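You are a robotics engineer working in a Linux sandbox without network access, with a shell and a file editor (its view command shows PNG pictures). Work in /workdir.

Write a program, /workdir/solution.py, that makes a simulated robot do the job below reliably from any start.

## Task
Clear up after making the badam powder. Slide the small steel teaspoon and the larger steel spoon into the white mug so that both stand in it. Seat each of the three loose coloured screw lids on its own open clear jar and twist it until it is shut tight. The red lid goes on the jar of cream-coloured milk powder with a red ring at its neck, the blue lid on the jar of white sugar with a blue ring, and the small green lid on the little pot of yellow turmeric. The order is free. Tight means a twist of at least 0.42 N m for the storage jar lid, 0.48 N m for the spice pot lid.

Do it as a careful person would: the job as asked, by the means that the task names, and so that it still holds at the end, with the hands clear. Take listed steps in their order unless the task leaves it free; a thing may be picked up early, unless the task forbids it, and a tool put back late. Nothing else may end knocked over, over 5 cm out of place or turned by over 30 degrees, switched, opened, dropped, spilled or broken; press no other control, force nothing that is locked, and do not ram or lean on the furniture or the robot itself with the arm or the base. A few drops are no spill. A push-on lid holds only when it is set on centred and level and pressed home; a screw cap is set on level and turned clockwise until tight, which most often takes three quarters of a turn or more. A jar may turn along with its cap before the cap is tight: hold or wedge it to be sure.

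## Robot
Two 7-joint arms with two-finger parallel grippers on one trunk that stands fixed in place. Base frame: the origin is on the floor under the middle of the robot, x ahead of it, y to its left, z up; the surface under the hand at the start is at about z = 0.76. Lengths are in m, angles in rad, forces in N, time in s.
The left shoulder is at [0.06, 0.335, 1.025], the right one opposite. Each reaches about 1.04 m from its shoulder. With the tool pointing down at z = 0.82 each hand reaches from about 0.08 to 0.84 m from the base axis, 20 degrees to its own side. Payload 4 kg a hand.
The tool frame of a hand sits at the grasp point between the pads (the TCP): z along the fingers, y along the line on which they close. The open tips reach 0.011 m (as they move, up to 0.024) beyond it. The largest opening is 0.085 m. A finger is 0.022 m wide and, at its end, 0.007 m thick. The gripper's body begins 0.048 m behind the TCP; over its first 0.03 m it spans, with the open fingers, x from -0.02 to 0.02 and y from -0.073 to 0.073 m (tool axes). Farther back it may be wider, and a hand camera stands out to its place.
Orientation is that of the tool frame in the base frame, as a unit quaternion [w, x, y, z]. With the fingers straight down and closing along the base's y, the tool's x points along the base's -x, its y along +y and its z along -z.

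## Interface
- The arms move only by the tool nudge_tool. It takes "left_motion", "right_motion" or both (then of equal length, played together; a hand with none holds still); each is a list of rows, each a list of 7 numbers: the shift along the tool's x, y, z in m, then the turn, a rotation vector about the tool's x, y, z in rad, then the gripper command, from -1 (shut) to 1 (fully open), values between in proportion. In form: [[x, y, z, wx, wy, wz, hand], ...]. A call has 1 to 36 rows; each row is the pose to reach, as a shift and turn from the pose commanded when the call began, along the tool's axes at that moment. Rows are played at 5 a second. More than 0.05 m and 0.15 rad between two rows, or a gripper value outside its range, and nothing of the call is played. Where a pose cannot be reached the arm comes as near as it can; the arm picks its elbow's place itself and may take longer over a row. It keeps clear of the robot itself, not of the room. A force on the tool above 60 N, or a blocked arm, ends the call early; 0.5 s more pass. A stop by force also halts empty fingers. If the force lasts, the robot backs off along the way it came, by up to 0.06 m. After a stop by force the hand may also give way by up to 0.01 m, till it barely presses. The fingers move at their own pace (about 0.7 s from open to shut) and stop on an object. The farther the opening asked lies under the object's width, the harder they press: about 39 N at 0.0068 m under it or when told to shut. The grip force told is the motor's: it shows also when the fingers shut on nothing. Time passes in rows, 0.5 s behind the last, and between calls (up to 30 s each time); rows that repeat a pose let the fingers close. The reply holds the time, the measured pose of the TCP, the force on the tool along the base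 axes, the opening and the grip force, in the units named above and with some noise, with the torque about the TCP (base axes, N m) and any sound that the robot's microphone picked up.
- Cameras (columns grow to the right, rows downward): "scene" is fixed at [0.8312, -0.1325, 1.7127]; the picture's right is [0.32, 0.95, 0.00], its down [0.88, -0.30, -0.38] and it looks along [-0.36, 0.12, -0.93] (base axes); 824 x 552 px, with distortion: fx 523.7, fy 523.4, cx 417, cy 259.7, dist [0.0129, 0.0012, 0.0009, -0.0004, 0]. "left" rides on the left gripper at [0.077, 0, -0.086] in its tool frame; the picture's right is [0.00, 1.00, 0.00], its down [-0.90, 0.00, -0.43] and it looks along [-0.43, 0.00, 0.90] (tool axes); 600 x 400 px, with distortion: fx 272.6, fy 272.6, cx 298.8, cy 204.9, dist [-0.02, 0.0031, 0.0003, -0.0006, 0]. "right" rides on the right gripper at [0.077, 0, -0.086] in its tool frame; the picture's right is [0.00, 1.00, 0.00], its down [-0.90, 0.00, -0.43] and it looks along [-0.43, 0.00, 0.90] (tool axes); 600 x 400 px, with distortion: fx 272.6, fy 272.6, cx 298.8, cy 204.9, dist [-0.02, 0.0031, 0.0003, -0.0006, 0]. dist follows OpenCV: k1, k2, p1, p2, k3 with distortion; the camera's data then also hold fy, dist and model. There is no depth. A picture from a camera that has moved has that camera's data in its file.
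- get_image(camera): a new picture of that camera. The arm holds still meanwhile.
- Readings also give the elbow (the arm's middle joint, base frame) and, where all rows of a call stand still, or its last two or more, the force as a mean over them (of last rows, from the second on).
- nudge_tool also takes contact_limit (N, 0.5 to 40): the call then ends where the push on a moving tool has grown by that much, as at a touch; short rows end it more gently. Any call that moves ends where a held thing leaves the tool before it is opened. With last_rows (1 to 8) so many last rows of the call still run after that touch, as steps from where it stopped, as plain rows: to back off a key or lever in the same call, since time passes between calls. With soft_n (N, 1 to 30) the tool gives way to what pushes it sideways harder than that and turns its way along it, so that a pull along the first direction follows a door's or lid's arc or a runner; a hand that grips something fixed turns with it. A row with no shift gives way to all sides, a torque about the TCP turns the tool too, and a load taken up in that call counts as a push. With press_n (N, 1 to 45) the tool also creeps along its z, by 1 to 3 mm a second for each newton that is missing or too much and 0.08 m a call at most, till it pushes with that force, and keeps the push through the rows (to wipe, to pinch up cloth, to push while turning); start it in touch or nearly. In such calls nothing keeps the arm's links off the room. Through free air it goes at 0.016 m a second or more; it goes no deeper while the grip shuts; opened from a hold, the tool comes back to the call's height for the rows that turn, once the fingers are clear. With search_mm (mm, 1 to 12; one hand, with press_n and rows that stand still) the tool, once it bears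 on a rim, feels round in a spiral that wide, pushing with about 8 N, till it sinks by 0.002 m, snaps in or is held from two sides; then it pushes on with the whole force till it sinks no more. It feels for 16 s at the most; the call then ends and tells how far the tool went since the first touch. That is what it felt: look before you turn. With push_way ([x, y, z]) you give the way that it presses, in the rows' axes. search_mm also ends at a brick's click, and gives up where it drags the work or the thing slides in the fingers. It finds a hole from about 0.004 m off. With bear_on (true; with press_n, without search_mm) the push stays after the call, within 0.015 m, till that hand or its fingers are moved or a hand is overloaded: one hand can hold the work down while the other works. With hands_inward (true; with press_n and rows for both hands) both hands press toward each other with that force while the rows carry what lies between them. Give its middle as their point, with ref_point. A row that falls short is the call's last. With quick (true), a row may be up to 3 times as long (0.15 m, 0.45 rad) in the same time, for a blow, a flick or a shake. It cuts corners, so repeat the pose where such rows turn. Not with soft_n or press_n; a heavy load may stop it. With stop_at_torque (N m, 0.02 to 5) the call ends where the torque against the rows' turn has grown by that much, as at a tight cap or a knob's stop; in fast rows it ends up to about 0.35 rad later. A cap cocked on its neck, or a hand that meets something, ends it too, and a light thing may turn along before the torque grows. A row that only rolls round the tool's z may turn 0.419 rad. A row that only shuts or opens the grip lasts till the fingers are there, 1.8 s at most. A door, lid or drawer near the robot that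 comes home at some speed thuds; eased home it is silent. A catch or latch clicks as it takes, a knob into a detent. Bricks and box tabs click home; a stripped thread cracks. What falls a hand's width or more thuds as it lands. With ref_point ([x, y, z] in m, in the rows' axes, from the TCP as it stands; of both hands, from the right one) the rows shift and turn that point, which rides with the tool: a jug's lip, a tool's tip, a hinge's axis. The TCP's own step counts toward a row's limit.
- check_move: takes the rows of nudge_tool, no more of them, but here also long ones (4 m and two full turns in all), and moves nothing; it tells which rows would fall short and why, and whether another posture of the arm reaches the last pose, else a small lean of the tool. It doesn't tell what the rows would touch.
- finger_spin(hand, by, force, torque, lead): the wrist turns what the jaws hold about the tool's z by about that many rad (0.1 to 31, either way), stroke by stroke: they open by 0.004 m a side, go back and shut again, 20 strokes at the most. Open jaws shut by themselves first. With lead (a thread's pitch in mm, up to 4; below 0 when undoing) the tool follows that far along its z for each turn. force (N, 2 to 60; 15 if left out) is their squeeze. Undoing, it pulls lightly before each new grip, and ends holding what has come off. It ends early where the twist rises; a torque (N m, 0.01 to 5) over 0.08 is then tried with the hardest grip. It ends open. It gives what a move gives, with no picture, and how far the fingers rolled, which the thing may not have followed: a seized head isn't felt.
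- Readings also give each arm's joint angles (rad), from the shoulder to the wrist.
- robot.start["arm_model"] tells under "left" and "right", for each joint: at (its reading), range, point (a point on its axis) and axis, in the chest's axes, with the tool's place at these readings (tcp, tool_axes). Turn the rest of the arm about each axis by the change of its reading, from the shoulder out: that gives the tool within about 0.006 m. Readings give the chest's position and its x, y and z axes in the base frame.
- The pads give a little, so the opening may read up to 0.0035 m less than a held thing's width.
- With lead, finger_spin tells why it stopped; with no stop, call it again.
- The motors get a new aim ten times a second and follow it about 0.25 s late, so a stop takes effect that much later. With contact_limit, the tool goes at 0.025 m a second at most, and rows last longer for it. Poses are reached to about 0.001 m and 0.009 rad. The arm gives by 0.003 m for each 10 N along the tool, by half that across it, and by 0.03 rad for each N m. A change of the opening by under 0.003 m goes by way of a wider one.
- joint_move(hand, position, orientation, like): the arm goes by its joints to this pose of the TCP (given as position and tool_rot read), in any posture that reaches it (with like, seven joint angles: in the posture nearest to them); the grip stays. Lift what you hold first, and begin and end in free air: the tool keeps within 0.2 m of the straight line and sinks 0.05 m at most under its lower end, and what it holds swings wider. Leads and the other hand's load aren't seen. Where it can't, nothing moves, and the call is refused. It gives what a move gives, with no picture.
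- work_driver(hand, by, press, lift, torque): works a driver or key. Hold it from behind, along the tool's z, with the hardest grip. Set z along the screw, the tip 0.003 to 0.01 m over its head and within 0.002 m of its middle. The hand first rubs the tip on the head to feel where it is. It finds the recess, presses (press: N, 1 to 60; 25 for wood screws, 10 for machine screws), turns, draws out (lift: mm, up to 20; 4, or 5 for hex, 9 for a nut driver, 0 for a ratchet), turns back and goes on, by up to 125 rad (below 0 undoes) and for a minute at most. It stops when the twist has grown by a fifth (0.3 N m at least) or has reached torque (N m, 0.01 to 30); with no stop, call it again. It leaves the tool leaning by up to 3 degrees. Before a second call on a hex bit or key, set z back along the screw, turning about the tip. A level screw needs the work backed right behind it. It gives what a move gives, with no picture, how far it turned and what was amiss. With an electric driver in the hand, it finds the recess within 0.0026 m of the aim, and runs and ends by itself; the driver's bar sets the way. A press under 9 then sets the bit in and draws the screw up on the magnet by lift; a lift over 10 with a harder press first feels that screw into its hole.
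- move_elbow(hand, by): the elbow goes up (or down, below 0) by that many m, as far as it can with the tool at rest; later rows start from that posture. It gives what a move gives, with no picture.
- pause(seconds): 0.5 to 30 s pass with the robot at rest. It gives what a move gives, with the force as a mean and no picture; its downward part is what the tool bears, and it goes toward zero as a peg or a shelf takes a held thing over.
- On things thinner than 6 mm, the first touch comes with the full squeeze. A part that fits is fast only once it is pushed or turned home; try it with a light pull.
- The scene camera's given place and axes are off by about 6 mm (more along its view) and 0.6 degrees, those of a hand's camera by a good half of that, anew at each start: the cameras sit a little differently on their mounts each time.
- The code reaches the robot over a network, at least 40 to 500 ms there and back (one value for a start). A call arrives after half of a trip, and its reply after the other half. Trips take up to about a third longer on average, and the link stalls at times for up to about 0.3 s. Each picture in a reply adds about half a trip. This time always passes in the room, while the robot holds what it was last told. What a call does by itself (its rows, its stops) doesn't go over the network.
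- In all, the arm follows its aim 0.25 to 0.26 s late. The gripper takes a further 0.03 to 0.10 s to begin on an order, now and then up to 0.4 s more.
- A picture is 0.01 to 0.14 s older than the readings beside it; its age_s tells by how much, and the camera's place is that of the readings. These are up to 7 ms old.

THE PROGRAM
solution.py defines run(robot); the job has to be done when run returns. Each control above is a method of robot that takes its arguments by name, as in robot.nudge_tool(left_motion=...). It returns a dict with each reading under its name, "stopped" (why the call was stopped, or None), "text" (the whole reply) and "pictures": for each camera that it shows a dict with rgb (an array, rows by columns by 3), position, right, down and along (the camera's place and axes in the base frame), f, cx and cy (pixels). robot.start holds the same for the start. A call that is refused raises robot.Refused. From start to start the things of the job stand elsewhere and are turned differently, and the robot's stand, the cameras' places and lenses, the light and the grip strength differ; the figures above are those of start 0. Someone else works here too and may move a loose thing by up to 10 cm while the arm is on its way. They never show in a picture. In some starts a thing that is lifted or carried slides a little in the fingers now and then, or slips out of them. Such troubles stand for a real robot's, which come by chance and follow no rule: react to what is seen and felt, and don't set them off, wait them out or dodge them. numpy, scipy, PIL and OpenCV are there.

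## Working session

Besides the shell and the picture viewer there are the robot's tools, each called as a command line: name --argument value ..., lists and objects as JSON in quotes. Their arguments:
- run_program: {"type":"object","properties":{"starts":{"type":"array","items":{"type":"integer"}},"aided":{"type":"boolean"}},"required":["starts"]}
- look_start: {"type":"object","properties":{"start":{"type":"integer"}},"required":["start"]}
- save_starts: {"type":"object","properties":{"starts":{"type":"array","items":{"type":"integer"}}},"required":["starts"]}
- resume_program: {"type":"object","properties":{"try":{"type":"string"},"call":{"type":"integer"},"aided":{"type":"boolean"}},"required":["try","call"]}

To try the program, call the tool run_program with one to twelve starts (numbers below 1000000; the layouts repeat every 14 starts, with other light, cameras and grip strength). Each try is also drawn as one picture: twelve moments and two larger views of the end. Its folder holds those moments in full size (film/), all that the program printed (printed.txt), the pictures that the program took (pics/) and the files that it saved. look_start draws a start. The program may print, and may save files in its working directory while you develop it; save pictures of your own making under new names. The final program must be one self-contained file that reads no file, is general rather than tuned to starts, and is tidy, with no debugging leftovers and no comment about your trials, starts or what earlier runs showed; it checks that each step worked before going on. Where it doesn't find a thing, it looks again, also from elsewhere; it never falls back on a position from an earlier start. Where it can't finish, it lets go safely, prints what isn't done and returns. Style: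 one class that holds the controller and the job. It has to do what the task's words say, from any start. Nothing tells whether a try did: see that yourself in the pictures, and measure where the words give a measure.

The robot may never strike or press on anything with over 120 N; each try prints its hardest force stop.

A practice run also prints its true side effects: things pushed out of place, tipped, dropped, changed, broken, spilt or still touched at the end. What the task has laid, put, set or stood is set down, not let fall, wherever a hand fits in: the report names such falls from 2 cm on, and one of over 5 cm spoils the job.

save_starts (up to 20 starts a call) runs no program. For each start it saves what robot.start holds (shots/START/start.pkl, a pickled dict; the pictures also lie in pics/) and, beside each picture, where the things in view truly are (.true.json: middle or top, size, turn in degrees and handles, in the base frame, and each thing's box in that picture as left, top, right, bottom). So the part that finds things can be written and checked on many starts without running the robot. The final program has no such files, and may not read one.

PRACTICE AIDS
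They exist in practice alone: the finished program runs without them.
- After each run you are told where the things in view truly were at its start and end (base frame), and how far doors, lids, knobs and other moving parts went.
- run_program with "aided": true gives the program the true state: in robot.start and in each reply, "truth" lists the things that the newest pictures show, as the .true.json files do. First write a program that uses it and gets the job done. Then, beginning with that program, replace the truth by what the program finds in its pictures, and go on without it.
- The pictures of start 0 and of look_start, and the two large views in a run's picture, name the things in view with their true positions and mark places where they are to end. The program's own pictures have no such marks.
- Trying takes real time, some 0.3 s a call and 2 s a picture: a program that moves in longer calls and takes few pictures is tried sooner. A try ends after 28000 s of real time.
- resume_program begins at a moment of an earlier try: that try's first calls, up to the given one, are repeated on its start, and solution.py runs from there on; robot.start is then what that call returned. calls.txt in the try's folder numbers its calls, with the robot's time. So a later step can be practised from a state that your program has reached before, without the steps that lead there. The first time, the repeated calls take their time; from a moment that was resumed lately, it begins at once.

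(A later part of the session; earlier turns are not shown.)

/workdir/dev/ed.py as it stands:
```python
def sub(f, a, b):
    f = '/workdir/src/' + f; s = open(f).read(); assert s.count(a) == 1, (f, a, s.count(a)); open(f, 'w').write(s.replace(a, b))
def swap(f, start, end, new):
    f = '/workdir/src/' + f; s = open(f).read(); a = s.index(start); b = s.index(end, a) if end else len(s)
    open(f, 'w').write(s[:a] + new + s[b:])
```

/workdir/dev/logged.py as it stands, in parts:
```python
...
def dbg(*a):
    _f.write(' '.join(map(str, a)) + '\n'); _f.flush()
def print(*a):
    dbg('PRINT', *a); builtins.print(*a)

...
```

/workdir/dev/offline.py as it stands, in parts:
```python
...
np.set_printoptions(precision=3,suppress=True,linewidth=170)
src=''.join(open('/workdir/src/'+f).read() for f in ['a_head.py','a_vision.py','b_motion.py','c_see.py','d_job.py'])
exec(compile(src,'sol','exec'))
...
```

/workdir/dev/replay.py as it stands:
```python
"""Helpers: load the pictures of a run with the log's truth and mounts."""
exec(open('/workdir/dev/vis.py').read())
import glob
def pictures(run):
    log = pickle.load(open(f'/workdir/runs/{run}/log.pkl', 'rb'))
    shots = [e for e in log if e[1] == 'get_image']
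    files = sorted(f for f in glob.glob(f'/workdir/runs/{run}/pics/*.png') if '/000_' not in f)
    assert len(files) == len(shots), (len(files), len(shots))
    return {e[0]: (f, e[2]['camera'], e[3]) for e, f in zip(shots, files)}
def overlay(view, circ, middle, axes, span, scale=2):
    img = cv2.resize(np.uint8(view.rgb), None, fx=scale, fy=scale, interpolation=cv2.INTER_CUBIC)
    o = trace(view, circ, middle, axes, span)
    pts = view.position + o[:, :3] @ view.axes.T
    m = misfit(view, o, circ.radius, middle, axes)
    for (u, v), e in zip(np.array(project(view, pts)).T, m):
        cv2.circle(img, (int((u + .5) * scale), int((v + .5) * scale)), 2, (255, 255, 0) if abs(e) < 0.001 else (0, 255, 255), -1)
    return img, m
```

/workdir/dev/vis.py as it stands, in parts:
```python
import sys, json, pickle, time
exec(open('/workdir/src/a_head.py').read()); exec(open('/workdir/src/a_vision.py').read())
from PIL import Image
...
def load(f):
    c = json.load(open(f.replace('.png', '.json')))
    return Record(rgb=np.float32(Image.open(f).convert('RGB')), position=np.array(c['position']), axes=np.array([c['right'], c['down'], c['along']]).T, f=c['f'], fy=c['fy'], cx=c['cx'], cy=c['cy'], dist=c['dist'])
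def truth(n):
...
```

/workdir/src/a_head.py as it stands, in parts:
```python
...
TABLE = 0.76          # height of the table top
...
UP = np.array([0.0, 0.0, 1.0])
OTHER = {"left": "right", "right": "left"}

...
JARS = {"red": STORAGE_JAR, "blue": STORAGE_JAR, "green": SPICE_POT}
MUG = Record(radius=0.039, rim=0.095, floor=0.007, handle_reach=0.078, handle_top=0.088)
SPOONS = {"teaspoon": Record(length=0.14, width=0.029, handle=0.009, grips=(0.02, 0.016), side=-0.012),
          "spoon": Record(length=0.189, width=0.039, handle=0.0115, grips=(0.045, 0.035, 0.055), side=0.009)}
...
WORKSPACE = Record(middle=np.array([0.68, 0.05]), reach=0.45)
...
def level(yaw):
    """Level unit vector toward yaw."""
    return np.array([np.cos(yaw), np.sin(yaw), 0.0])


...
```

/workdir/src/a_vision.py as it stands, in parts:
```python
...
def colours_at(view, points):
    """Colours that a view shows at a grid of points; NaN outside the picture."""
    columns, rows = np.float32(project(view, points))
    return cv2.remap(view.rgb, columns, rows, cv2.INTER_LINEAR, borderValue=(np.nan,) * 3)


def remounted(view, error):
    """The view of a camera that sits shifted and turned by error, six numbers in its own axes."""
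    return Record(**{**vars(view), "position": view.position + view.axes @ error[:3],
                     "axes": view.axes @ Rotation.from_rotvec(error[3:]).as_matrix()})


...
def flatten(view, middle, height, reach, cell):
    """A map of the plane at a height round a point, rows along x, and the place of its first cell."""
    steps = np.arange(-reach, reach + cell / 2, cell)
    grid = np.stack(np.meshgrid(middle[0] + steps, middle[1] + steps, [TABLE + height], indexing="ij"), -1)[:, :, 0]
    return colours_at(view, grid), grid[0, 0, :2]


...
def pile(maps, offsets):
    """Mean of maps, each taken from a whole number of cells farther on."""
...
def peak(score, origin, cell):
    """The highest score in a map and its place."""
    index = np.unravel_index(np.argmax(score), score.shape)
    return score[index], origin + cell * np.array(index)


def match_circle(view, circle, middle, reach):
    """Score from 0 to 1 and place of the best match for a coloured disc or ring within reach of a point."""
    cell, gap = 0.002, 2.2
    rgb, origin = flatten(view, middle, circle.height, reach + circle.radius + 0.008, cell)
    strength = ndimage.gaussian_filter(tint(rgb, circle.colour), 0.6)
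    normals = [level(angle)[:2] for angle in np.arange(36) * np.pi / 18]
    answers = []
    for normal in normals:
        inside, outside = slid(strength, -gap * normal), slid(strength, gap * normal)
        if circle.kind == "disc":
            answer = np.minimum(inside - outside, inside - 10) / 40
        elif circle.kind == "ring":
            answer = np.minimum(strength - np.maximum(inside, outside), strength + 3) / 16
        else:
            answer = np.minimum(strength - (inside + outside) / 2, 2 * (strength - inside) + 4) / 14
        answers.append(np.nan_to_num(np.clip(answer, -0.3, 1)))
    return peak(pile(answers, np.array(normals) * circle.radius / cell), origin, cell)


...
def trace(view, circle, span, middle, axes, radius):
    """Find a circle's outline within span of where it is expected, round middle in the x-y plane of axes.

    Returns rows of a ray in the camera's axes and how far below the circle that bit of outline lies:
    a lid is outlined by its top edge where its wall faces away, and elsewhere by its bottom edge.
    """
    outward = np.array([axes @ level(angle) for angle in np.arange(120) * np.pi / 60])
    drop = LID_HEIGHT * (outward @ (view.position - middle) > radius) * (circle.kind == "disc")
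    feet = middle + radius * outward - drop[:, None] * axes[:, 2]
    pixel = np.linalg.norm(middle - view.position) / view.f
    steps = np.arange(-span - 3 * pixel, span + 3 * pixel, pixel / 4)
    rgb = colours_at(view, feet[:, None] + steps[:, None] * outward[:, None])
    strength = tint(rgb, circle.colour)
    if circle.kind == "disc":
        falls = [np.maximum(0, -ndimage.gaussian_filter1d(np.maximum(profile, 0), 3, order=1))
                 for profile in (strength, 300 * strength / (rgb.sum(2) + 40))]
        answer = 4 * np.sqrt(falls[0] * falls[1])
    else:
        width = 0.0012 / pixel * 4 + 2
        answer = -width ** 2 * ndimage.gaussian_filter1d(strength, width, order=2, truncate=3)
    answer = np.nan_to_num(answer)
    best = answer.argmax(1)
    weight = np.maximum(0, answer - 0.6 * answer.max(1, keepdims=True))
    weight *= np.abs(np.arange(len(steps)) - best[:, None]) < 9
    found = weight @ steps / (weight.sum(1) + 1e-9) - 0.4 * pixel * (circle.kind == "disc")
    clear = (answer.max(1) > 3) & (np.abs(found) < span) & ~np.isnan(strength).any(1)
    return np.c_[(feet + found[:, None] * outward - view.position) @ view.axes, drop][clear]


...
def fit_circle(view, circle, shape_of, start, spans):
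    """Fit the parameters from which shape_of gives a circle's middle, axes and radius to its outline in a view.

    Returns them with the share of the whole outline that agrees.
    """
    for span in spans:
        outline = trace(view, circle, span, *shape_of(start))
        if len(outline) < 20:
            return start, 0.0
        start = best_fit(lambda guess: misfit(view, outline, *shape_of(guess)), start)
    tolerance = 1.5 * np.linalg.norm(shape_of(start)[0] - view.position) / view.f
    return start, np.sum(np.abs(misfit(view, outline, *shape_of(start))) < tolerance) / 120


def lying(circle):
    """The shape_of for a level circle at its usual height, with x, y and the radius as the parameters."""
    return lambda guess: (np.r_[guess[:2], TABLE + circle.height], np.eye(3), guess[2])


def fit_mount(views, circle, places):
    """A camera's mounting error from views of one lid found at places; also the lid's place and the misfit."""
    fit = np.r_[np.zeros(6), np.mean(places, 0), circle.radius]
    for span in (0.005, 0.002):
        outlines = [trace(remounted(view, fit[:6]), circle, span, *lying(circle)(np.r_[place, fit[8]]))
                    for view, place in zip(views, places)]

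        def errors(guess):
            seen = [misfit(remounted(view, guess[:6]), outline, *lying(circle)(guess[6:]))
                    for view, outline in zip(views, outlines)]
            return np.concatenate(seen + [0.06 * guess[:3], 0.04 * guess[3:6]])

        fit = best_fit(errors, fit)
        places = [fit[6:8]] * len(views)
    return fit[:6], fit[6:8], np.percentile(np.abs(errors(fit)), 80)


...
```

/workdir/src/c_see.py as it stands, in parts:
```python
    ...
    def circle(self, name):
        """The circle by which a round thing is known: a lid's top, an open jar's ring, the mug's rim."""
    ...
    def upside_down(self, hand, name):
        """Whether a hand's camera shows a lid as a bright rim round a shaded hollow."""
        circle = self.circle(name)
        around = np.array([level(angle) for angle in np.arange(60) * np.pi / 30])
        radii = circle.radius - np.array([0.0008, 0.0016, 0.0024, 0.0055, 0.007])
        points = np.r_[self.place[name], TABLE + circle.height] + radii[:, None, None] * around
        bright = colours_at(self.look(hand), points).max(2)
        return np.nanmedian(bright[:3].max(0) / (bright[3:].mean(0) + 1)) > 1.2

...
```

View /workdir/start0/pics/000_scene.png

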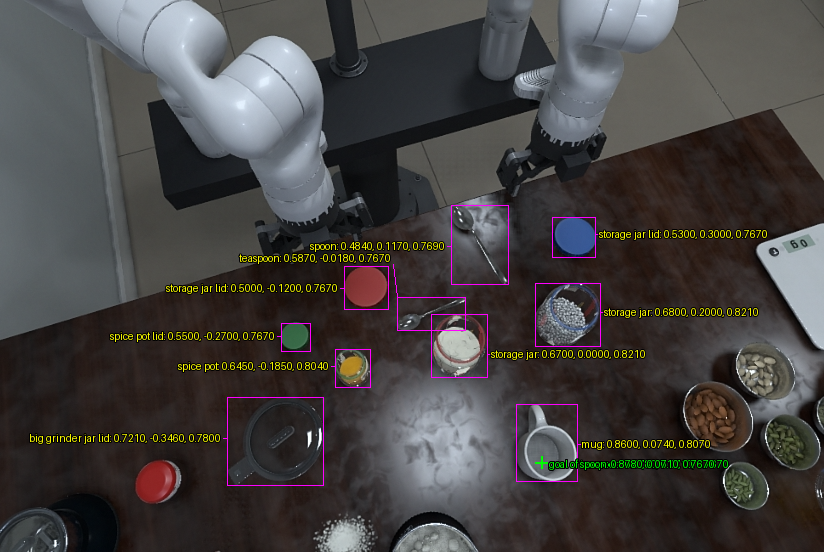

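```bash
cd /workdir/dev && cat > mugcrop.py <<'E'
exec(open('/workdir/dev/replay.py').read())
import re,sys
rows=[]
for run in sys.argv[1:]:
    P=pictures(run); tiles=[]
    last=-1
    for n in sorted(P):
        f,cam,e=P[n]
        if cam!='scene' or 'mug' not in e['true']: continue
        m=np.array(e['true']['mug']['centre'][:2])
        k=sum(np.linalg.norm(np.array(e['true'][s]['centre'][:2])-m)<0.05 and e['true'][s]['centre'][2]>0.8 for s in SPOONS if s in e['true'])
        if k==last: continue
        last=k
        v=remounted(load(f),e['mount'])
        rgb,_=flatten(v,m,MUG.rim,0.09,0.0008)
        tiles.append(np.uint8(np.nan_to_num(rgb)))
    while len(tiles)<3: tiles.append(tiles[0]*0)
    rows.append(np.hstack(tiles[:3]))
if len(rows)%2: rows.append(rows[0]*0)
img=np.vstack([np.hstack(rows[i:i+2]) for i in range(0,len(rows),2)])
cv2.imwrite('/tmp/m.png',img[...,::-1])
E
python3 mugcrop.py 025_start104 025_start108 025_start110 025_start103 025_start112 025_start113 025_start114 025_start116 025_start117 025_start119
```

```text
(no output)
```

View /tmp/m.png

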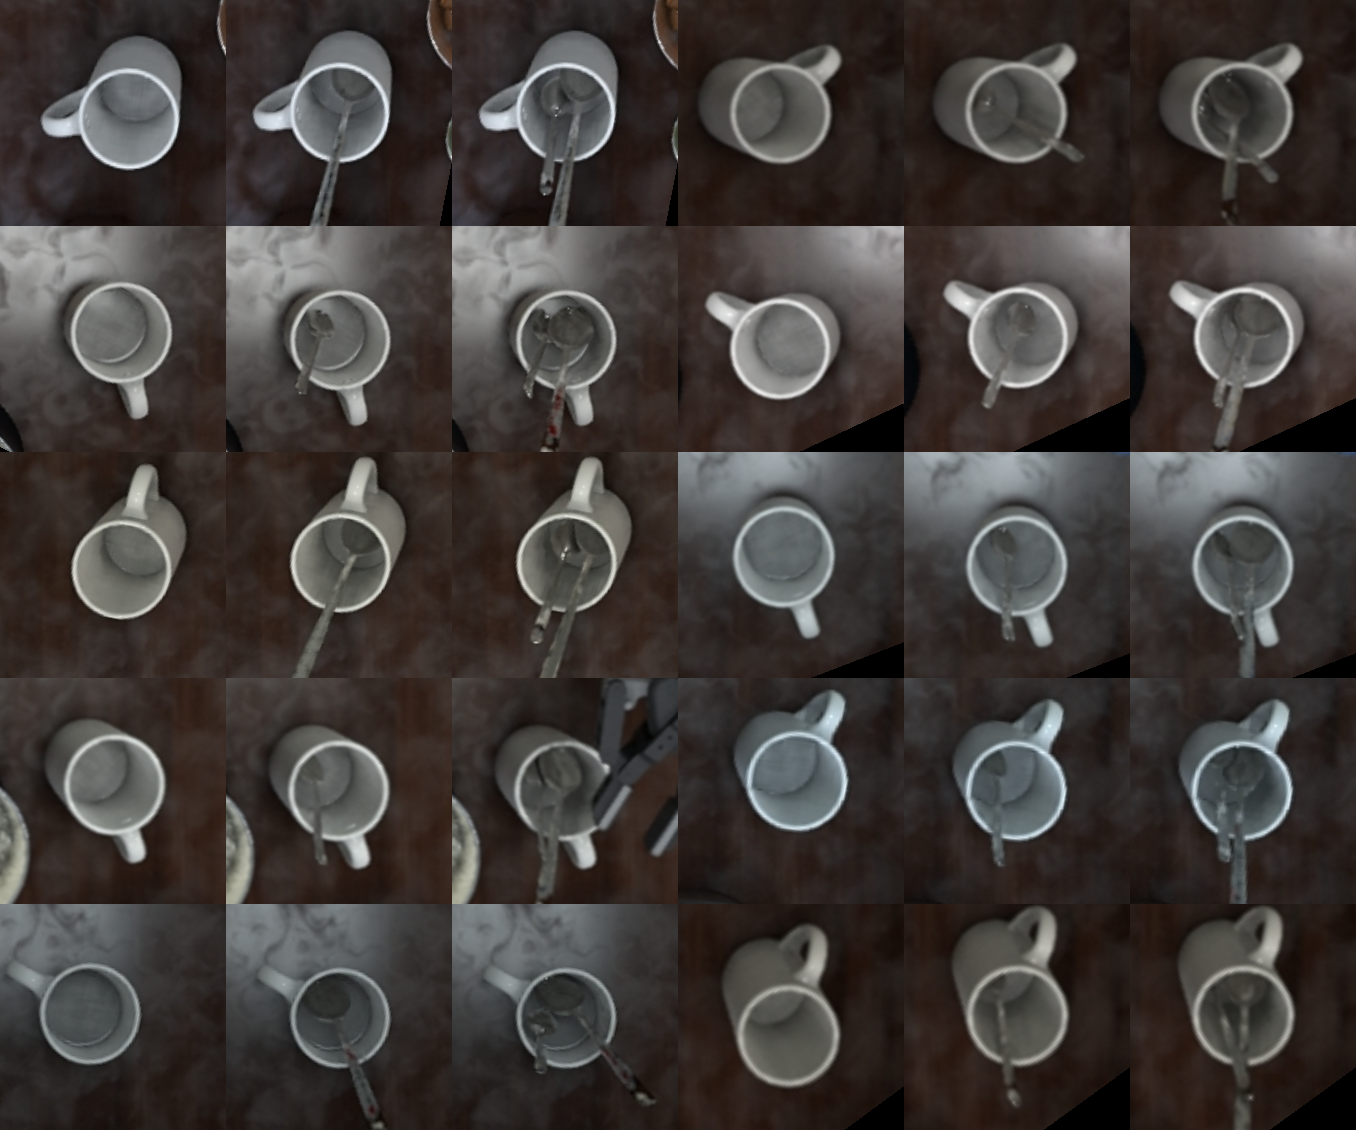

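```bash
cd /workdir && cp -r src src_bak3 && cd dev && cat > /tmp/e.py <<'E'
exec(open('/workdir/dev/ed.py').read())
sub('a_head.py','''OTHER = {"left"''','''AROUND = np.array([(np.cos(angle), np.sin(angle), 0.0) for angle in np.arange(120) * np.pi / 60])
OTHER = {"left"''')
sub('a_vision.py','''    """Score from 0 to 1 and place of the best match for a coloured disc or ring within reach of a point."""''',
 '''    """Scores from 0 to 1 and places of the best matches for a coloured disc or ring within reach of a point."""''')
sub('a_vision.py','''    normals = [level(angle)[:2] for angle in np.arange(36) * np.pi / 18]
''','''    normals = AROUND[::3, :2]
''')
sub('a_vision.py','''    return peak(pile(answers, np.array(normals) * circle.radius / cell), origin, cell)
''','''    score = pile(answers, normals * circle.radius / cell)
    tops = np.argwhere(score == ndimage.maximum_filter(score, 25))
    return sorted(((score[i, j], origin + cell * np.array([i, j])) for i, j in tops), key=lambda top: -top[0])[:8]
''')
sub('a_vision.py','''    outward = np.array([axes @ level(angle) for angle in np.arange(120) * np.pi / 60])
''','''    outward = AROUND @ axes.T
''')
sub('a_vision.py',"< tolerance) / 120","< tolerance) / len(AROUND)")
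sub('a_vision.py','''def fit_mount(''','''def mouth(view, place):
    """Colours on the mug's rim, in the first row, and on rings within it, as shares of the rim's usual colour."""
    radii = (MUG.radius - 0.001) * np.linspace(1, 0.2, 17)
    colours = colours_at(view, np.r_[place, TABLE + MUG.rim] + radii[:, None, None] * AROUND)
    return colours / (np.nanmedian(colours[0], 0) + 1)


def fit_mount(''')
sub('c_see.py','''        around = np.array([level(angle) for angle in np.arange(60) * np.pi / 30])
''','')
sub('c_see.py',"radii[:, None, None] * around","radii[:, None, None] * AROUND")
E
python3 /tmp/e.py; cat vis.py | head -30; cat > mugfeat2.py <<'E'
exec(open('/workdir/dev/replay.py').read())
import re,sys
from multiprocessing import Pool
C=Record(kind="rim", colour="white", radius=MUG.radius - 0.001, height=MUG.rim)
def feats(v,fit):
    m=mouth(v,fit[:2]); rim=m[0].min(1); ins=m[3:]
    b=ins.mean(2)
    return dict(e15=np.nanpercentile(rim,15)/np.nanpercentile(rim,85),e25=np.nanpercentile(rim,25)/np.nanpercentile(rim,85),e30=np.nanpercentile(rim,30)/np.nanpercentile(rim,80),bright=np.nanmedian(b),chroma=np.nanmedian(np.ptp(ins,axis=2)/(b+.02)),rough=np.nanmedian(np.abs(np.diff(b,axis=0))/(b[1:]+.02)),
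      white=np.nanmedian(colours_at(v,(np.r_[fit[:2],TABLE+MUG.rim]+C.radius*AROUND)[None]).min(2))/np.percentile(v.rgb.min(2),99.5))
def do(tag,v,true,middle,reach):
    out=[]
    for sc,pl in match_circle(v,C,middle,reach):
        if sc<0.45: break
        fit,share=fit_circle(v,C,lying(C),np.r_[pl,C.radius],(0.004,0.002))
        if share<0.4 or abs(fit[2]/C.radius-1)>0.12: continue
        out.append((np.linalg.norm(fit[:2]-true)<0.025,tag,sc,share,fit,feats(v,fit),mouth(v,fit[:2]).mean(2)))
    return out
def one(run):
    rows=[];pairs=[]
    if run.isdigit():
        s=int(run); return do(f'scene shot{s}',load(f'/workdir/shots/{s}/pics/000_scene.png'),truth(s)['mug'][:2],WORKSPACE.middle,0.55),[]
    P=pictures(run); txt=open(f'/workdir/runs/{run}/dbg.txt').read()
    last=None
    sc=[n for n in P if P[n][1]=='scene']
    for n in sc:
        f,cam,e=P[n]; m=np.array(e['true']['mug']['centre'][:2])
        k=sum(np.linalg.norm(np.array(e['true'][s]['centre'][:2])-m)<0.05 and e['true'][s]['centre'][2]>0.8 for s in SPOONS if s in e['true'])
        wide=n in (sc[0],sc[-1])
        r=do(f'scene{k} {run}:{n}',remounted(load(f),e['mount']),m,WORKSPACE.middle if wide else m,0.55 if wide else 0.13); rows+=r
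        t=[x for x in r if x[0]]
        if t:
            if last: pairs.append((run,n,last[0],k,[np.mean(t[0][6]<a*last[1]) for a in (0.8,0.85,0.9)]))
            last=k,t[0][6]
        else: print('no mug',run,n)
    for n in re.findall(r'\[(\d+)\] picture (?:left|right)\n +spot mug 0.13',txt):
        f,cam,e=P[int(n)]; rows+=do(f'hand {run}:{n}',remounted(load(f),e['mount']),np.array(e['true']['mug']['centre'][:2]),e['place']['mug'],0.2)
    return rows,pairs
runs=[str(s) for s in range(20)]+[r.split('/')[-1] for r in sorted(glob.glob('/workdir/runs/02[235]*'))]
with Pool(4) as p: R=p.map(one,runs,1)
pickle.dump((sum([r[0] for r in R],[]),sum([r[1] for r in R],[])),open('/tmp/mug2.pkl','wb'))
E
nproc; time OMP_NUM_THREADS=1 python3 mugfeat2.py
```

```text
import sys, json, pickle, time
exec(open('/workdir/src/a_head.py').read()); exec(open('/workdir/src/a_vision.py').read())
from PIL import Image
np.set_printoptions(precision=4, suppress=True, linewidth=200)
def load(f):
    c = json.load(open(f.replace('.png', '.json')))
    return Record(rgb=np.float32(Image.open(f).convert('RGB')), position=np.array(c['position']), axes=np.array([c['right'], c['down'], c['along']]).T, f=c['f'], fy=c['fy'], cx=c['cx'], cy=c['cy'], dist=c['dist'])
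def truth(n):
    out = {}; T = []
    for cam in ('scene', 'left', 'right'):
        T += json.load(open(f'/workdir/shots/{n}/pics/000_{cam}.true.json'))['things']
    for t in T:
        nm = {'spice pot': 'green jar', 'spice pot lid': 'green lid', 'spoon': 'spoon', 'teaspoon': 'teaspoon'}.get(t['name'])
        if t['name'] == 'storage jar': nm = 'red jar' if t['centre'][1] < 0.1 else 'blue jar'
        if t['name'] == 'storage jar lid': nm = 'red lid' if t['centre'][1] < 0.1 else 'blue lid'
        if nm and 'centre' in t: out[nm] = np.r_[t['centre'][:2], np.radians(t['yaw'])]
        if t['name'] == 'mug' and 'top' in t: out['mug'] = np.r_[t['top'][:2], 0]
    return out
def circle(name):
    if name == 'mug': return Record(kind='rim', colour='white', radius=0.0372, height=MUG.rim)
    c, k = name.split(); j = JARS[c]
    return Record(kind='disc', colour=c, radius=j.lid_radius, height=LID_HEIGHT) if k == 'lid' else Record(kind='ring', colour=c, radius=j.ring_radius, height=j.ring)
2
real	0m52.882s
user	1m42.786s
sys	0m1.075s
```

```bash
cd /workdir && python3 - <<'E'
import pickle, numpy as np
np.set_printoptions(linewidth=200,suppress=True)
rows,pairs=pickle.load(open('/tmp/mug2.pkl','rb'))
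print(len(rows))
for ok in (True,False):
  for kind in ('scene','hand'):
    R=[r for r in rows if r[0]==ok and r[1].startswith(kind)]
    print(ok,kind,len(R))
    for k in R[0][5]:
        print('   ',k,np.round(np.nanpercentile([r[5][k] for r in R],[0,2,10,50,90,98,100]),3))
    print('    score',np.round(np.percentile([r[2] for r in R],[0,2,10,50,90,98,100]),3))
    print('    share',np.round(np.percentile([r[3] for r in R],[0,2,10,50,90,98,100]),3))
print()
for r in rows:
    if not r[0] and r[3]>0.6 and r[5]['chroma']<0.11 and r[5]['bright']<0.9 and r[5]['e25']>0.6:
        print(r[1],round(r[2],2),round(r[3],2),np.round(r[4],3),{k:round(float(v),3) for k,v in r[5].items()})
for a,b in ((0,0),(1,1),(2,2),(0,1),(1,2)):
    X=np.array([p[4] for p in pairs if p[2]==a and p[3]==b]); print(a,b,len(X)); print(np.round(np.percentile(X,[0,5,50,95,100],axis=0).T,3))
E
```

```text
630
True scene 347
    e15 [0.455 0.872 0.898 0.935 0.954 0.965 0.969]
    e25 [0.56  0.915 0.928 0.95  0.963 0.97  0.975]
    e30 [0.652 0.931 0.942 0.961 0.971 0.976 0.981]
    bright [0.313 0.321 0.356 0.488 0.542 0.563 0.733]
    chroma [0.006 0.007 0.011 0.021 0.037 0.044 0.079]
    rough [0.014 0.018 0.02  0.027 0.047 0.076 0.078]
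    white [0.714 0.724 0.838 1.004 1.094 1.14  1.146]
    score [0.779 0.911 0.948 0.994 1.    1.    1.   ]
    share [0.825 0.95  0.967 1.    1.    1.    1.   ]
True hand 89
    e15 [0.351 0.384 0.413 0.903 0.951 0.976 0.985]
    e25 [0.842 0.854 0.876 0.927 0.963 0.98  0.989]
    e30 [0.873 0.889 0.907 0.941 0.972 0.985 0.991]
    bright [0.339 0.355 0.415 0.48  0.588 0.62  0.625]
    chroma [0.006 0.006 0.012 0.027 0.042 0.047 0.051]
    rough [0.008 0.008 0.014 0.024 0.049 0.078 0.109]
    white [0.858 0.867 0.91  0.991 1.045 1.068 1.075]
    score [0.575 0.575 0.817 0.953 1.    1.    1.   ]
    share [0.833 0.833 0.85  0.983 1.    1.    1.   ]
False scene 168
    e15 [0.262 0.357 0.486 0.615 0.908 0.937 0.945]
    e25 [0.46  0.498 0.558 0.665 0.916 0.952 0.957]
    e30 [0.54  0.59  0.613 0.733 0.926 0.963 0.965]
    bright [0.317 0.437 0.527 0.854 1.026 1.153 1.254]
    chroma [0.016 0.022 0.029 0.102 0.297 0.322 0.336]
    rough [0.003 0.003 0.004 0.105 0.151 0.189 0.222]
    white [0.172 0.187 0.202 0.356 0.564 0.724 0.766]
    score [0.45  0.451 0.458 0.532 0.878 0.96  0.998]
    share [0.425 0.433 0.483 0.833 1.    1.    1.   ]
False hand 26
    e15 [0.141 0.154 0.214 0.561 0.699 0.712 0.716]
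    e25 [0.298 0.308 0.334 0.664 0.769 0.814 0.825]
    e30 [0.316 0.337 0.39  0.73  0.824 0.843 0.854]
    bright [0.612 0.622 0.654 0.836 1.111 1.354 1.579]
    chroma [0.01  0.012 0.023 0.092 0.125 0.145 0.155]
    rough [0.007 0.007 0.014 0.06  0.131 0.138 0.141]
    white [0.249 0.25  0.28  0.44  0.721 0.733 0.737]
    score [0.45  0.451 0.452 0.477 0.667 0.697 0.712]
    share [0.442 0.442 0.458 0.675 0.971 0.979 0.983]

scene shot13 0.73 0.83 [ 1.122 -0.4    0.038] {'e15': 0.563, 'e25': 0.621, 'e30': 0.711, 'bright': 0.497, 'chroma': 0.035, 'rough': 0.037, 'white': 0.418}
scene shot13 0.5 0.65 [ 1.135 -0.311  0.037] {'e15': 0.616, 'e25': 0.651, 'e30': 0.692, 'bright': 0.63, 'chroma': 0.031, 'rough': 0.054, 'white': 0.365}
hand 022_start11:178 0.48 0.97 [0.809 0.411 0.039] {'e15': 0.682, 'e25': 0.776, 'e30': 0.815, 'bright': 0.855, 'chroma': 0.084, 'rough': 0.053, 'white': 0.572}
scene0 022_start13:3 0.73 0.83 [ 1.122 -0.4    0.038] {'e15': 0.565, 'e25': 0.617, 'e30': 0.713, 'bright': 0.498, 'chroma': 0.039, 'rough': 0.037, 'white': 0.462}
scene0 022_start13:3 0.5 0.65 [ 1.135 -0.311  0.037] {'e15': 0.621, 'e25': 0.655, 'e30': 0.703, 'bright': 0.63, 'chroma': 0.032, 'rough': 0.051, 'white': 0.403}
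scene2 022_start13:319 0.74 0.83 [ 1.137 -0.4    0.038] {'e15': 0.571, 'e25': 0.631, 'e30': 0.738, 'bright': 0.495, 'chroma': 0.037, 'rough': 0.035, 'white': 0.472}
scene2 022_start13:319 0.55 0.65 [ 1.149 -0.31   0.038] {'e15': 0.634, 'e25': 0.666, 'e30': 0.712, 'bright': 0.62, 'chroma': 0.034, 'rough': 0.052, 'white': 0.418}
scene0 023_start104:3 0.88 1.0 [ 1.108 -0.254  0.039] {'e15': 0.626, 'e25': 0.643, 'e30': 0.717, 'bright': 0.499, 'chroma': 0.031, 'rough': 0.019, 'white': 0.522}
scene2 023_start104:609 0.93 1.0 [ 1.102 -0.261  0.038] {'e15': 0.63, 'e25': 0.649, 'e30': 0.72, 'bright': 0.485, 'chroma': 0.03, 'rough': 0.019, 'white': 0.549}
scene0 025_start104:3 0.88 1.0 [ 1.108 -0.254  0.039] {'e15': 0.624, 'e25': 0.642, 'e30': 0.716, 'bright': 0.499, 'chroma': 0.032, 'rough': 0.019, 'white': 0.522}
scene2 025_start104:277 0.92 1.0 [ 1.103 -0.261  0.038] {'e15': 0.631, 'e25': 0.648, 'e30': 0.724, 'bright': 0.487, 'chroma': 0.029, 'rough': 0.02, 'white': 0.568}
scene0 025_start115:259 0.8 0.92 [0.937 0.435 0.039] {'e15': 0.6, 'e25': 0.725, 'e30': 0.791, 'bright': 0.763, 'chroma': 0.056, 'rough': 0.095, 'white': 0.411}
hand 025_start115:168 0.46 0.68 [0.98  0.498 0.039] {'e15': 0.699, 'e25': 0.736, 'e30': 0.789, 'bright': 0.818, 'chroma': 0.101, 'rough': 0.039, 'white': 0.249}
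hand 025_start115:196 0.47 0.68 [0.984 0.5   0.04 ] {'e15': 0.698, 'e25': 0.731, 'e30': 0.809, 'bright': 0.854, 'chroma': 0.096, 'rough': 0.039, 'white': 0.275}
hand 025_start115:197 0.45 0.67 [0.984 0.5   0.04 ] {'e15': 0.709, 'e25': 0.745, 'e30': 0.822, 'bright': 0.857, 'chroma': 0.103, 'rough': 0.041, 'white': 0.251}
scene0 025_start118:3 1.0 0.99 [ 1.085 -0.26   0.038] {'e15': 0.577, 'e25': 0.647, 'e30': 0.707, 'bright': 0.503, 'chroma': 0.059, 'rough': 0.013, 'white': 0.586}
scene0 025_start118:3 0.96 0.9 [ 1.072 -0.35   0.038] {'e15': 0.64, 'e25': 0.667, 'e30': 0.748, 'bright': 0.435, 'chroma': 0.046, 'rough': 0.017, 'white': 0.627}
scene0 025_start118:274 0.95 0.9 [ 1.089 -0.35   0.038] {'e15': 0.647, 'e25': 0.69, 'e30': 0.777, 'bright': 0.441, 'chroma': 0.039, 'rough': 0.017, 'white': 0.621}
hand 025_start118:211 0.59 0.86 [0.787 0.476 0.04 ] {'e15': 0.558, 'e25': 0.664, 'e30': 0.695, 'bright': 0.652, 'chroma': 0.103, 'rough': 0.134, 'white': 0.484}
hand 025_start118:213 0.63 0.88 [0.784 0.476 0.04 ] {'e15': 0.546, 'e25': 0.705, 'e30': 0.752, 'bright': 0.859, 'chroma': 0.107, 'rough': 0.103, 'white': 0.448}
scene0 025_start119:3 0.66 0.94 [ 1.163 -0.307  0.039] {'e15': 0.674, 'e25': 0.699, 'e30': 0.735, 'bright': 0.529, 'chroma': 0.024, 'rough': 0.017, 'white': 0.463}
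scene0 025_start119:3 0.47 0.62 [ 1.175 -0.216  0.039] {'e15': 0.652, 'e25': 0.669, 'e30': 0.733, 'bright': 0.597, 'chroma': 0.021, 'rough': 0.017, 'white': 0.451}
scene2 025_start119:260 0.84 0.95 [ 1.142 -0.3    0.039] {'e15': 0.662, 'e25': 0.686, 'e30': 0.751, 'bright': 0.501, 'chroma': 0.03, 'rough': 0.018, 'white': 0.505}
scene2 025_start119:260 0.57 0.77 [ 1.154 -0.209  0.04 ] {'e15': 0.664, 'e25': 0.686, 'e30': 0.736, 'bright': 0.565, 'chroma': 0.029, 'rough': 0.015, 'white': 0.488}
0 0 137
[[0.    0.    0.    0.    0.   ]
 [0.    0.    0.    0.    0.003]
 [0.    0.    0.    0.    0.03 ]]
1 1 30
[[0. 0. 0. 0. 0.]
 [0. 0. 0. 0. 0.]
 [0. 0. 0. 0. 0.]]
2 2 48
[[0.    0.    0.    0.005 0.017]
 [0.    0.    0.    0.009 0.329]
 [0.    0.    0.    0.018 0.619]]
0 1 33
[[0.028 0.076 0.171 0.424 0.448]
 [0.039 0.114 0.228 0.59  0.612]
 [0.06  0.174 0.332 0.759 0.769]]
1 2 33
[[0.146 0.165 0.368 0.527 0.542]
 [0.234 0.256 0.478 0.609 0.637]
 [0.322 0.375 0.578 0.696 0.712]]
```

```bash
cd /workdir && python3 - <<'E'
import pickle, numpy as np
rows,pairs=pickle.load(open('/tmp/mug2.pkl','rb'))
def margin(f): return min((f['e30']-0.84)/0.05,(0.78-f['bright'])/0.1,(0.08-f['chroma'])/0.02)
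F=sorted([r for r in rows if not r[0]],key=lambda r:-margin(r[5]))[:8]
T=sorted([r for r in rows if r[0]],key=lambda r:margin(r[5]))[:8]
for r in F+T: print(r[0],round(margin(r[5]),2),r[1],round(r[2],2),round(r[3],2),np.round(r[4],3),{k:round(float(v),3) for k,v in r[5].items()})
E
cd dev; cat > peaks2.py <<'E'
"""False circles that pass the fit when more than the best peak is tried."""
exec(open('/workdir/dev/replay.py').read())
for s in range(20):
    v=load(f'/workdir/shots/{s}/pics/000_scene.png'); T=truth(s)
    for name in [c+' '+k for c in JARS for k in ('lid','jar')]:
        C=circle(name); out=[]
        for sc,pl in match_circle(v,C,WORKSPACE.middle,0.55):
            if sc<0.4: break
            fit,share=fit_circle(v,C,lying(C),np.r_[pl,C.radius],(0.004,0.002))
            if np.linalg.norm(fit[:2]-T[name][:2])>0.025 and share>0.35 and abs(fit[2]/C.radius-1)<0.16: print(s,name,round(sc,2),round(share,2),fit,round(fit[2]/C.radius,2))
E
python3 peaks2.py
```

```text
False -0.75 hand 022_start11:178 0.48 0.97 [0.809 0.411 0.039] {'e15': 0.682, 'e25': 0.776, 'e30': 0.815, 'bright': 0.855, 'chroma': 0.084, 'rough': 0.053, 'white': 0.572}
False -0.81 hand 025_start115:196 0.47 0.68 [0.984 0.5   0.04 ] {'e15': 0.698, 'e25': 0.731, 'e30': 0.809, 'bright': 0.854, 'chroma': 0.096, 'rough': 0.039, 'white': 0.275}
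False -0.98 scene0 025_start115:259 0.8 0.92 [0.937 0.435 0.039] {'e15': 0.6, 'e25': 0.725, 'e30': 0.791, 'bright': 0.763, 'chroma': 0.056, 'rough': 0.095, 'white': 0.411}
False -1.04 hand 025_start115:168 0.46 0.68 [0.98  0.498 0.039] {'e15': 0.699, 'e25': 0.736, 'e30': 0.789, 'bright': 0.818, 'chroma': 0.101, 'rough': 0.039, 'white': 0.249}
False -1.15 hand 025_start115:197 0.45 0.67 [0.984 0.5   0.04 ] {'e15': 0.709, 'e25': 0.745, 'e30': 0.822, 'bright': 0.857, 'chroma': 0.103, 'rough': 0.041, 'white': 0.251}
False -1.26 scene0 025_start118:274 0.95 0.9 [ 1.089 -0.35   0.038] {'e15': 0.647, 'e25': 0.69, 'e30': 0.777, 'bright': 0.441, 'chroma': 0.039, 'rough': 0.017, 'white': 0.621}
False -1.58 scene0 022_start11:3 0.46 0.45 [0.238 0.511 0.037] {'e15': 0.349, 'e25': 0.696, 'e30': 0.761, 'bright': 0.318, 'chroma': 0.074, 'rough': 0.048, 'white': 0.437}
False -1.67 scene2 025_start117:335 0.59 0.81 [0.669 0.212 0.039] {'e15': 0.871, 'e25': 0.884, 'e30': 0.903, 'bright': 0.947, 'chroma': 0.077, 'rough': 0.004, 'white': 0.356}
True -3.77 scene2 025_start114:206 0.78 0.82 [ 0.88  -0.057  0.038] {'e15': 0.455, 'e25': 0.56, 'e30': 0.652, 'bright': 0.419, 'chroma': 0.029, 'rough': 0.044, 'white': 0.762}
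True 0.06 scene2 022_start5:289 0.94 0.97 [0.93  0.023 0.038] {'e15': 0.893, 'e25': 0.924, 'e30': 0.944, 'bright': 0.384, 'chroma': 0.079, 'rough': 0.035, 'white': 0.962}
True 0.47 scene0 023_start109:28 1.0 1.0 [0.728 0.174 0.038] {'e15': 0.952, 'e25': 0.961, 'e30': 0.968, 'bright': 0.733, 'chroma': 0.024, 'rough': 0.019, 'white': 1.098}
True 0.47 scene0 023_start109:156 1.0 1.0 [0.735 0.179 0.038] {'e15': 0.953, 'e25': 0.959, 'e30': 0.97, 'bright': 0.733, 'chroma': 0.02, 'rough': 0.02, 'white': 1.132}
True 0.48 scene0 023_start109:93 1.0 1.0 [0.735 0.179 0.038] {'e15': 0.953, 'e25': 0.965, 'e30': 0.972, 'bright': 0.732, 'chroma': 0.022, 'rough': 0.019, 'white': 1.122}
True 0.51 scene0 023_start109:3 1.0 1.0 [0.728 0.174 0.038] {'e15': 0.951, 'e25': 0.961, 'e30': 0.967, 'bright': 0.729, 'chroma': 0.024, 'rough': 0.018, 'white': 1.104}
True 0.66 hand 025_start110:204 0.82 0.83 [0.898 0.042 0.038] {'e15': 0.422, 'e25': 0.854, 'e30': 0.873, 'bright': 0.485, 'chroma': 0.033, 'rough': 0.036, 'white': 1.002}
True 0.91 hand 022_start12:239 0.85 0.87 [0.899 0.041 0.038] {'e15': 0.526, 'e25': 0.842, 'e30': 0.885, 'bright': 0.424, 'chroma': 0.021, 'rough': 0.056, 'white': 0.978}
```

```bash
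cd /workdir && for r in 108 112 114; do echo == $r; grep -B3 -A6 REFUSED runs/025_start$r/dbg.txt | sed 's/F=.*o=/o=/' | cut -c1-220; done; grep -l REFUSED runs/02*/dbg.txt
```

```text
== 108
[144] 289.8 nudge r p=[0.6444 0.2275 0.8426] y=0.68 pi=1.47 o=0.0851 g=0.0  | blue lid [0.678, 0.255, 0.879] y14.0 t0 | blue jar [0.678, 0.255, 0.822] y-85.0 t0
[145] 290.9 nudge l p=[0.6791 0.2553 0.8871] y=-0.89 pi=-0.00 o=0.0851 | blue lid [0.678, 0.255, 0.879] y14.0 t0 | blue jar [0.678, 0.255, 0.821] y-86.0 t0
[146] 293.8 nudge r p=[0.5231 0.1305 0.9904] y=0.68 pi=0.95 o=0.0851 g=0.0  | blue lid [0.678, 0.255, 0.879] y14.0 t0 | blue jar [0.678, 0.255, 0.821] y-86.0 t0
REFUSED joint_move joint_move was refused: it found no way there; nothing moved
PRINT Setback: joint_move was refused: it found no way there; nothing moved.
[147] 299.3 joint r p=[ 0.3094 -0.4531  1.0601] y=-0.00 pi=0.25 o=0.0851 g=0.0  dq=0.01 | blue lid [0.678, 0.255, 0.879] y14.0 t0 | blue jar [0.678, 0.255, 0.821] y-86.0 t0
[148] 300.6 nudge l p=[0.6784 0.2543 0.9474] y=-0.90 pi=-0.00 o=0.085 g=0.0  | blue lid [0.678, 0.255, 0.879] y14.0 t0 | blue jar [0.678, 0.255, 0.821] y-86.0 t0
[149] 301.7 nudge l p=[0.6779 0.2546 0.9902] y=-0.90 pi=-0.00 o=0.085 g=0.0  | blue lid [0.678, 0.255, 0.879] y14.0 t0 | blue jar [0.678, 0.255, 0.821] y-86.0 t0
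[150] 305.8 joint l p=[0.3079 0.4519 1.0599] y=-0.00 pi=0.25 o=0.085 g=0.1  dq=0.00 | blue lid [0.678, 0.255, 0.879] y14.0 t0 | blue jar [0.678, 0.255, 0.821] y-86.0 t0
[151] picture scene
== 112
[107] 207.2 nudge l p=[0.6821 0.2035 0.8892] y=1.14 pi=0.00 o=0.0798 g=21.8 {'press_n': 6} | blue lid [0.682, 0.204, 0.882] y-90.0 t0 in[ 0. -0.  7.] | blue jar [0.682, 0.204, 0.821] y-89.0 t0
[108] picture left
     held [ 1.5 -0.6  1.3] 0.058 [0.98] top [0.6821 0.2051 0.8879] err [ 0.1  1.1 -1.6]
REFUSED joint_move joint_move was refused: it found no way there; nothing moved
PRINT Setback: joint_move was refused: it found no way there; nothing moved.
[109] 210.0 nudge l p=[0.6818 0.2037 0.8839] y=1.14 pi=0.00 o=0.0852 g=0.0  | blue lid [0.682, 0.204, 0.882] y-90.0 t0 | blue jar [0.682, 0.204, 0.821] y-89.0 t0
[110] 211.4 nudge l p=[0.6815 0.2029 0.9444] y=1.14 pi=0.00 o=0.0852 g=0.0  | blue lid [0.682, 0.204, 0.882] y-90.0 t0 | blue jar [0.682, 0.204, 0.821] y-89.0 t0
[111] 212.4 nudge l p=[0.6818 0.2039 0.9855] y=1.14 pi=0.00 o=0.0852 g=0.1  | blue lid [0.682, 0.204, 0.882] y-90.0 t0 | blue jar [0.682, 0.204, 0.821] y-89.0 t0
[112] 219.0 joint l p=[0.3073 0.4512 1.0604] y=0.00 pi=0.25 o=0.0852 g=0.1  dq=0.01 | blue lid [0.682, 0.204, 0.882] y-90.0 t0 | blue jar [0.682, 0.204, 0.821] y-89.0 t0
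[113] picture scene
== 114
[204] 391.2 nudge l p=[ 0.864  -0.0401  0.9173] y=-0.45 pi=1.27 o=0.0322 g=0.0  | spoon [0.908, -0.063, 0.844] y153.0 t56 | mug [0.88, -0.057, 0.767] y21.0 t0
[205] 392.4 nudge l p=[ 0.8626 -0.0401  0.9902] y=-0.45 pi=1.27 o=0.0322 g=0.0  | spoon [0.908, -0.063, 0.844] y153.0 t56 | mug [0.88, -0.057, 0.767] y21.0 t0
=== DONE spoon
REFUSED joint_move joint_move was refused: it found no way there; nothing moved
PRINT While clearing the hands: joint_move was refused: it found no way there; nothing moved.
[206] picture scene
     spot red ring 0.03 err NONE scores [0.04]
     spot red top 0.03 err [0.6 0.8] scores [1. 1.]
     spot blue ring 0.03 err NONE scores [0.02]
     spot blue top 0.03 err NONE scores [0.27]
runs/025_start108/dbg.txt
runs/025_start112/dbg.txt
runs/025_start114/dbg.txt
```

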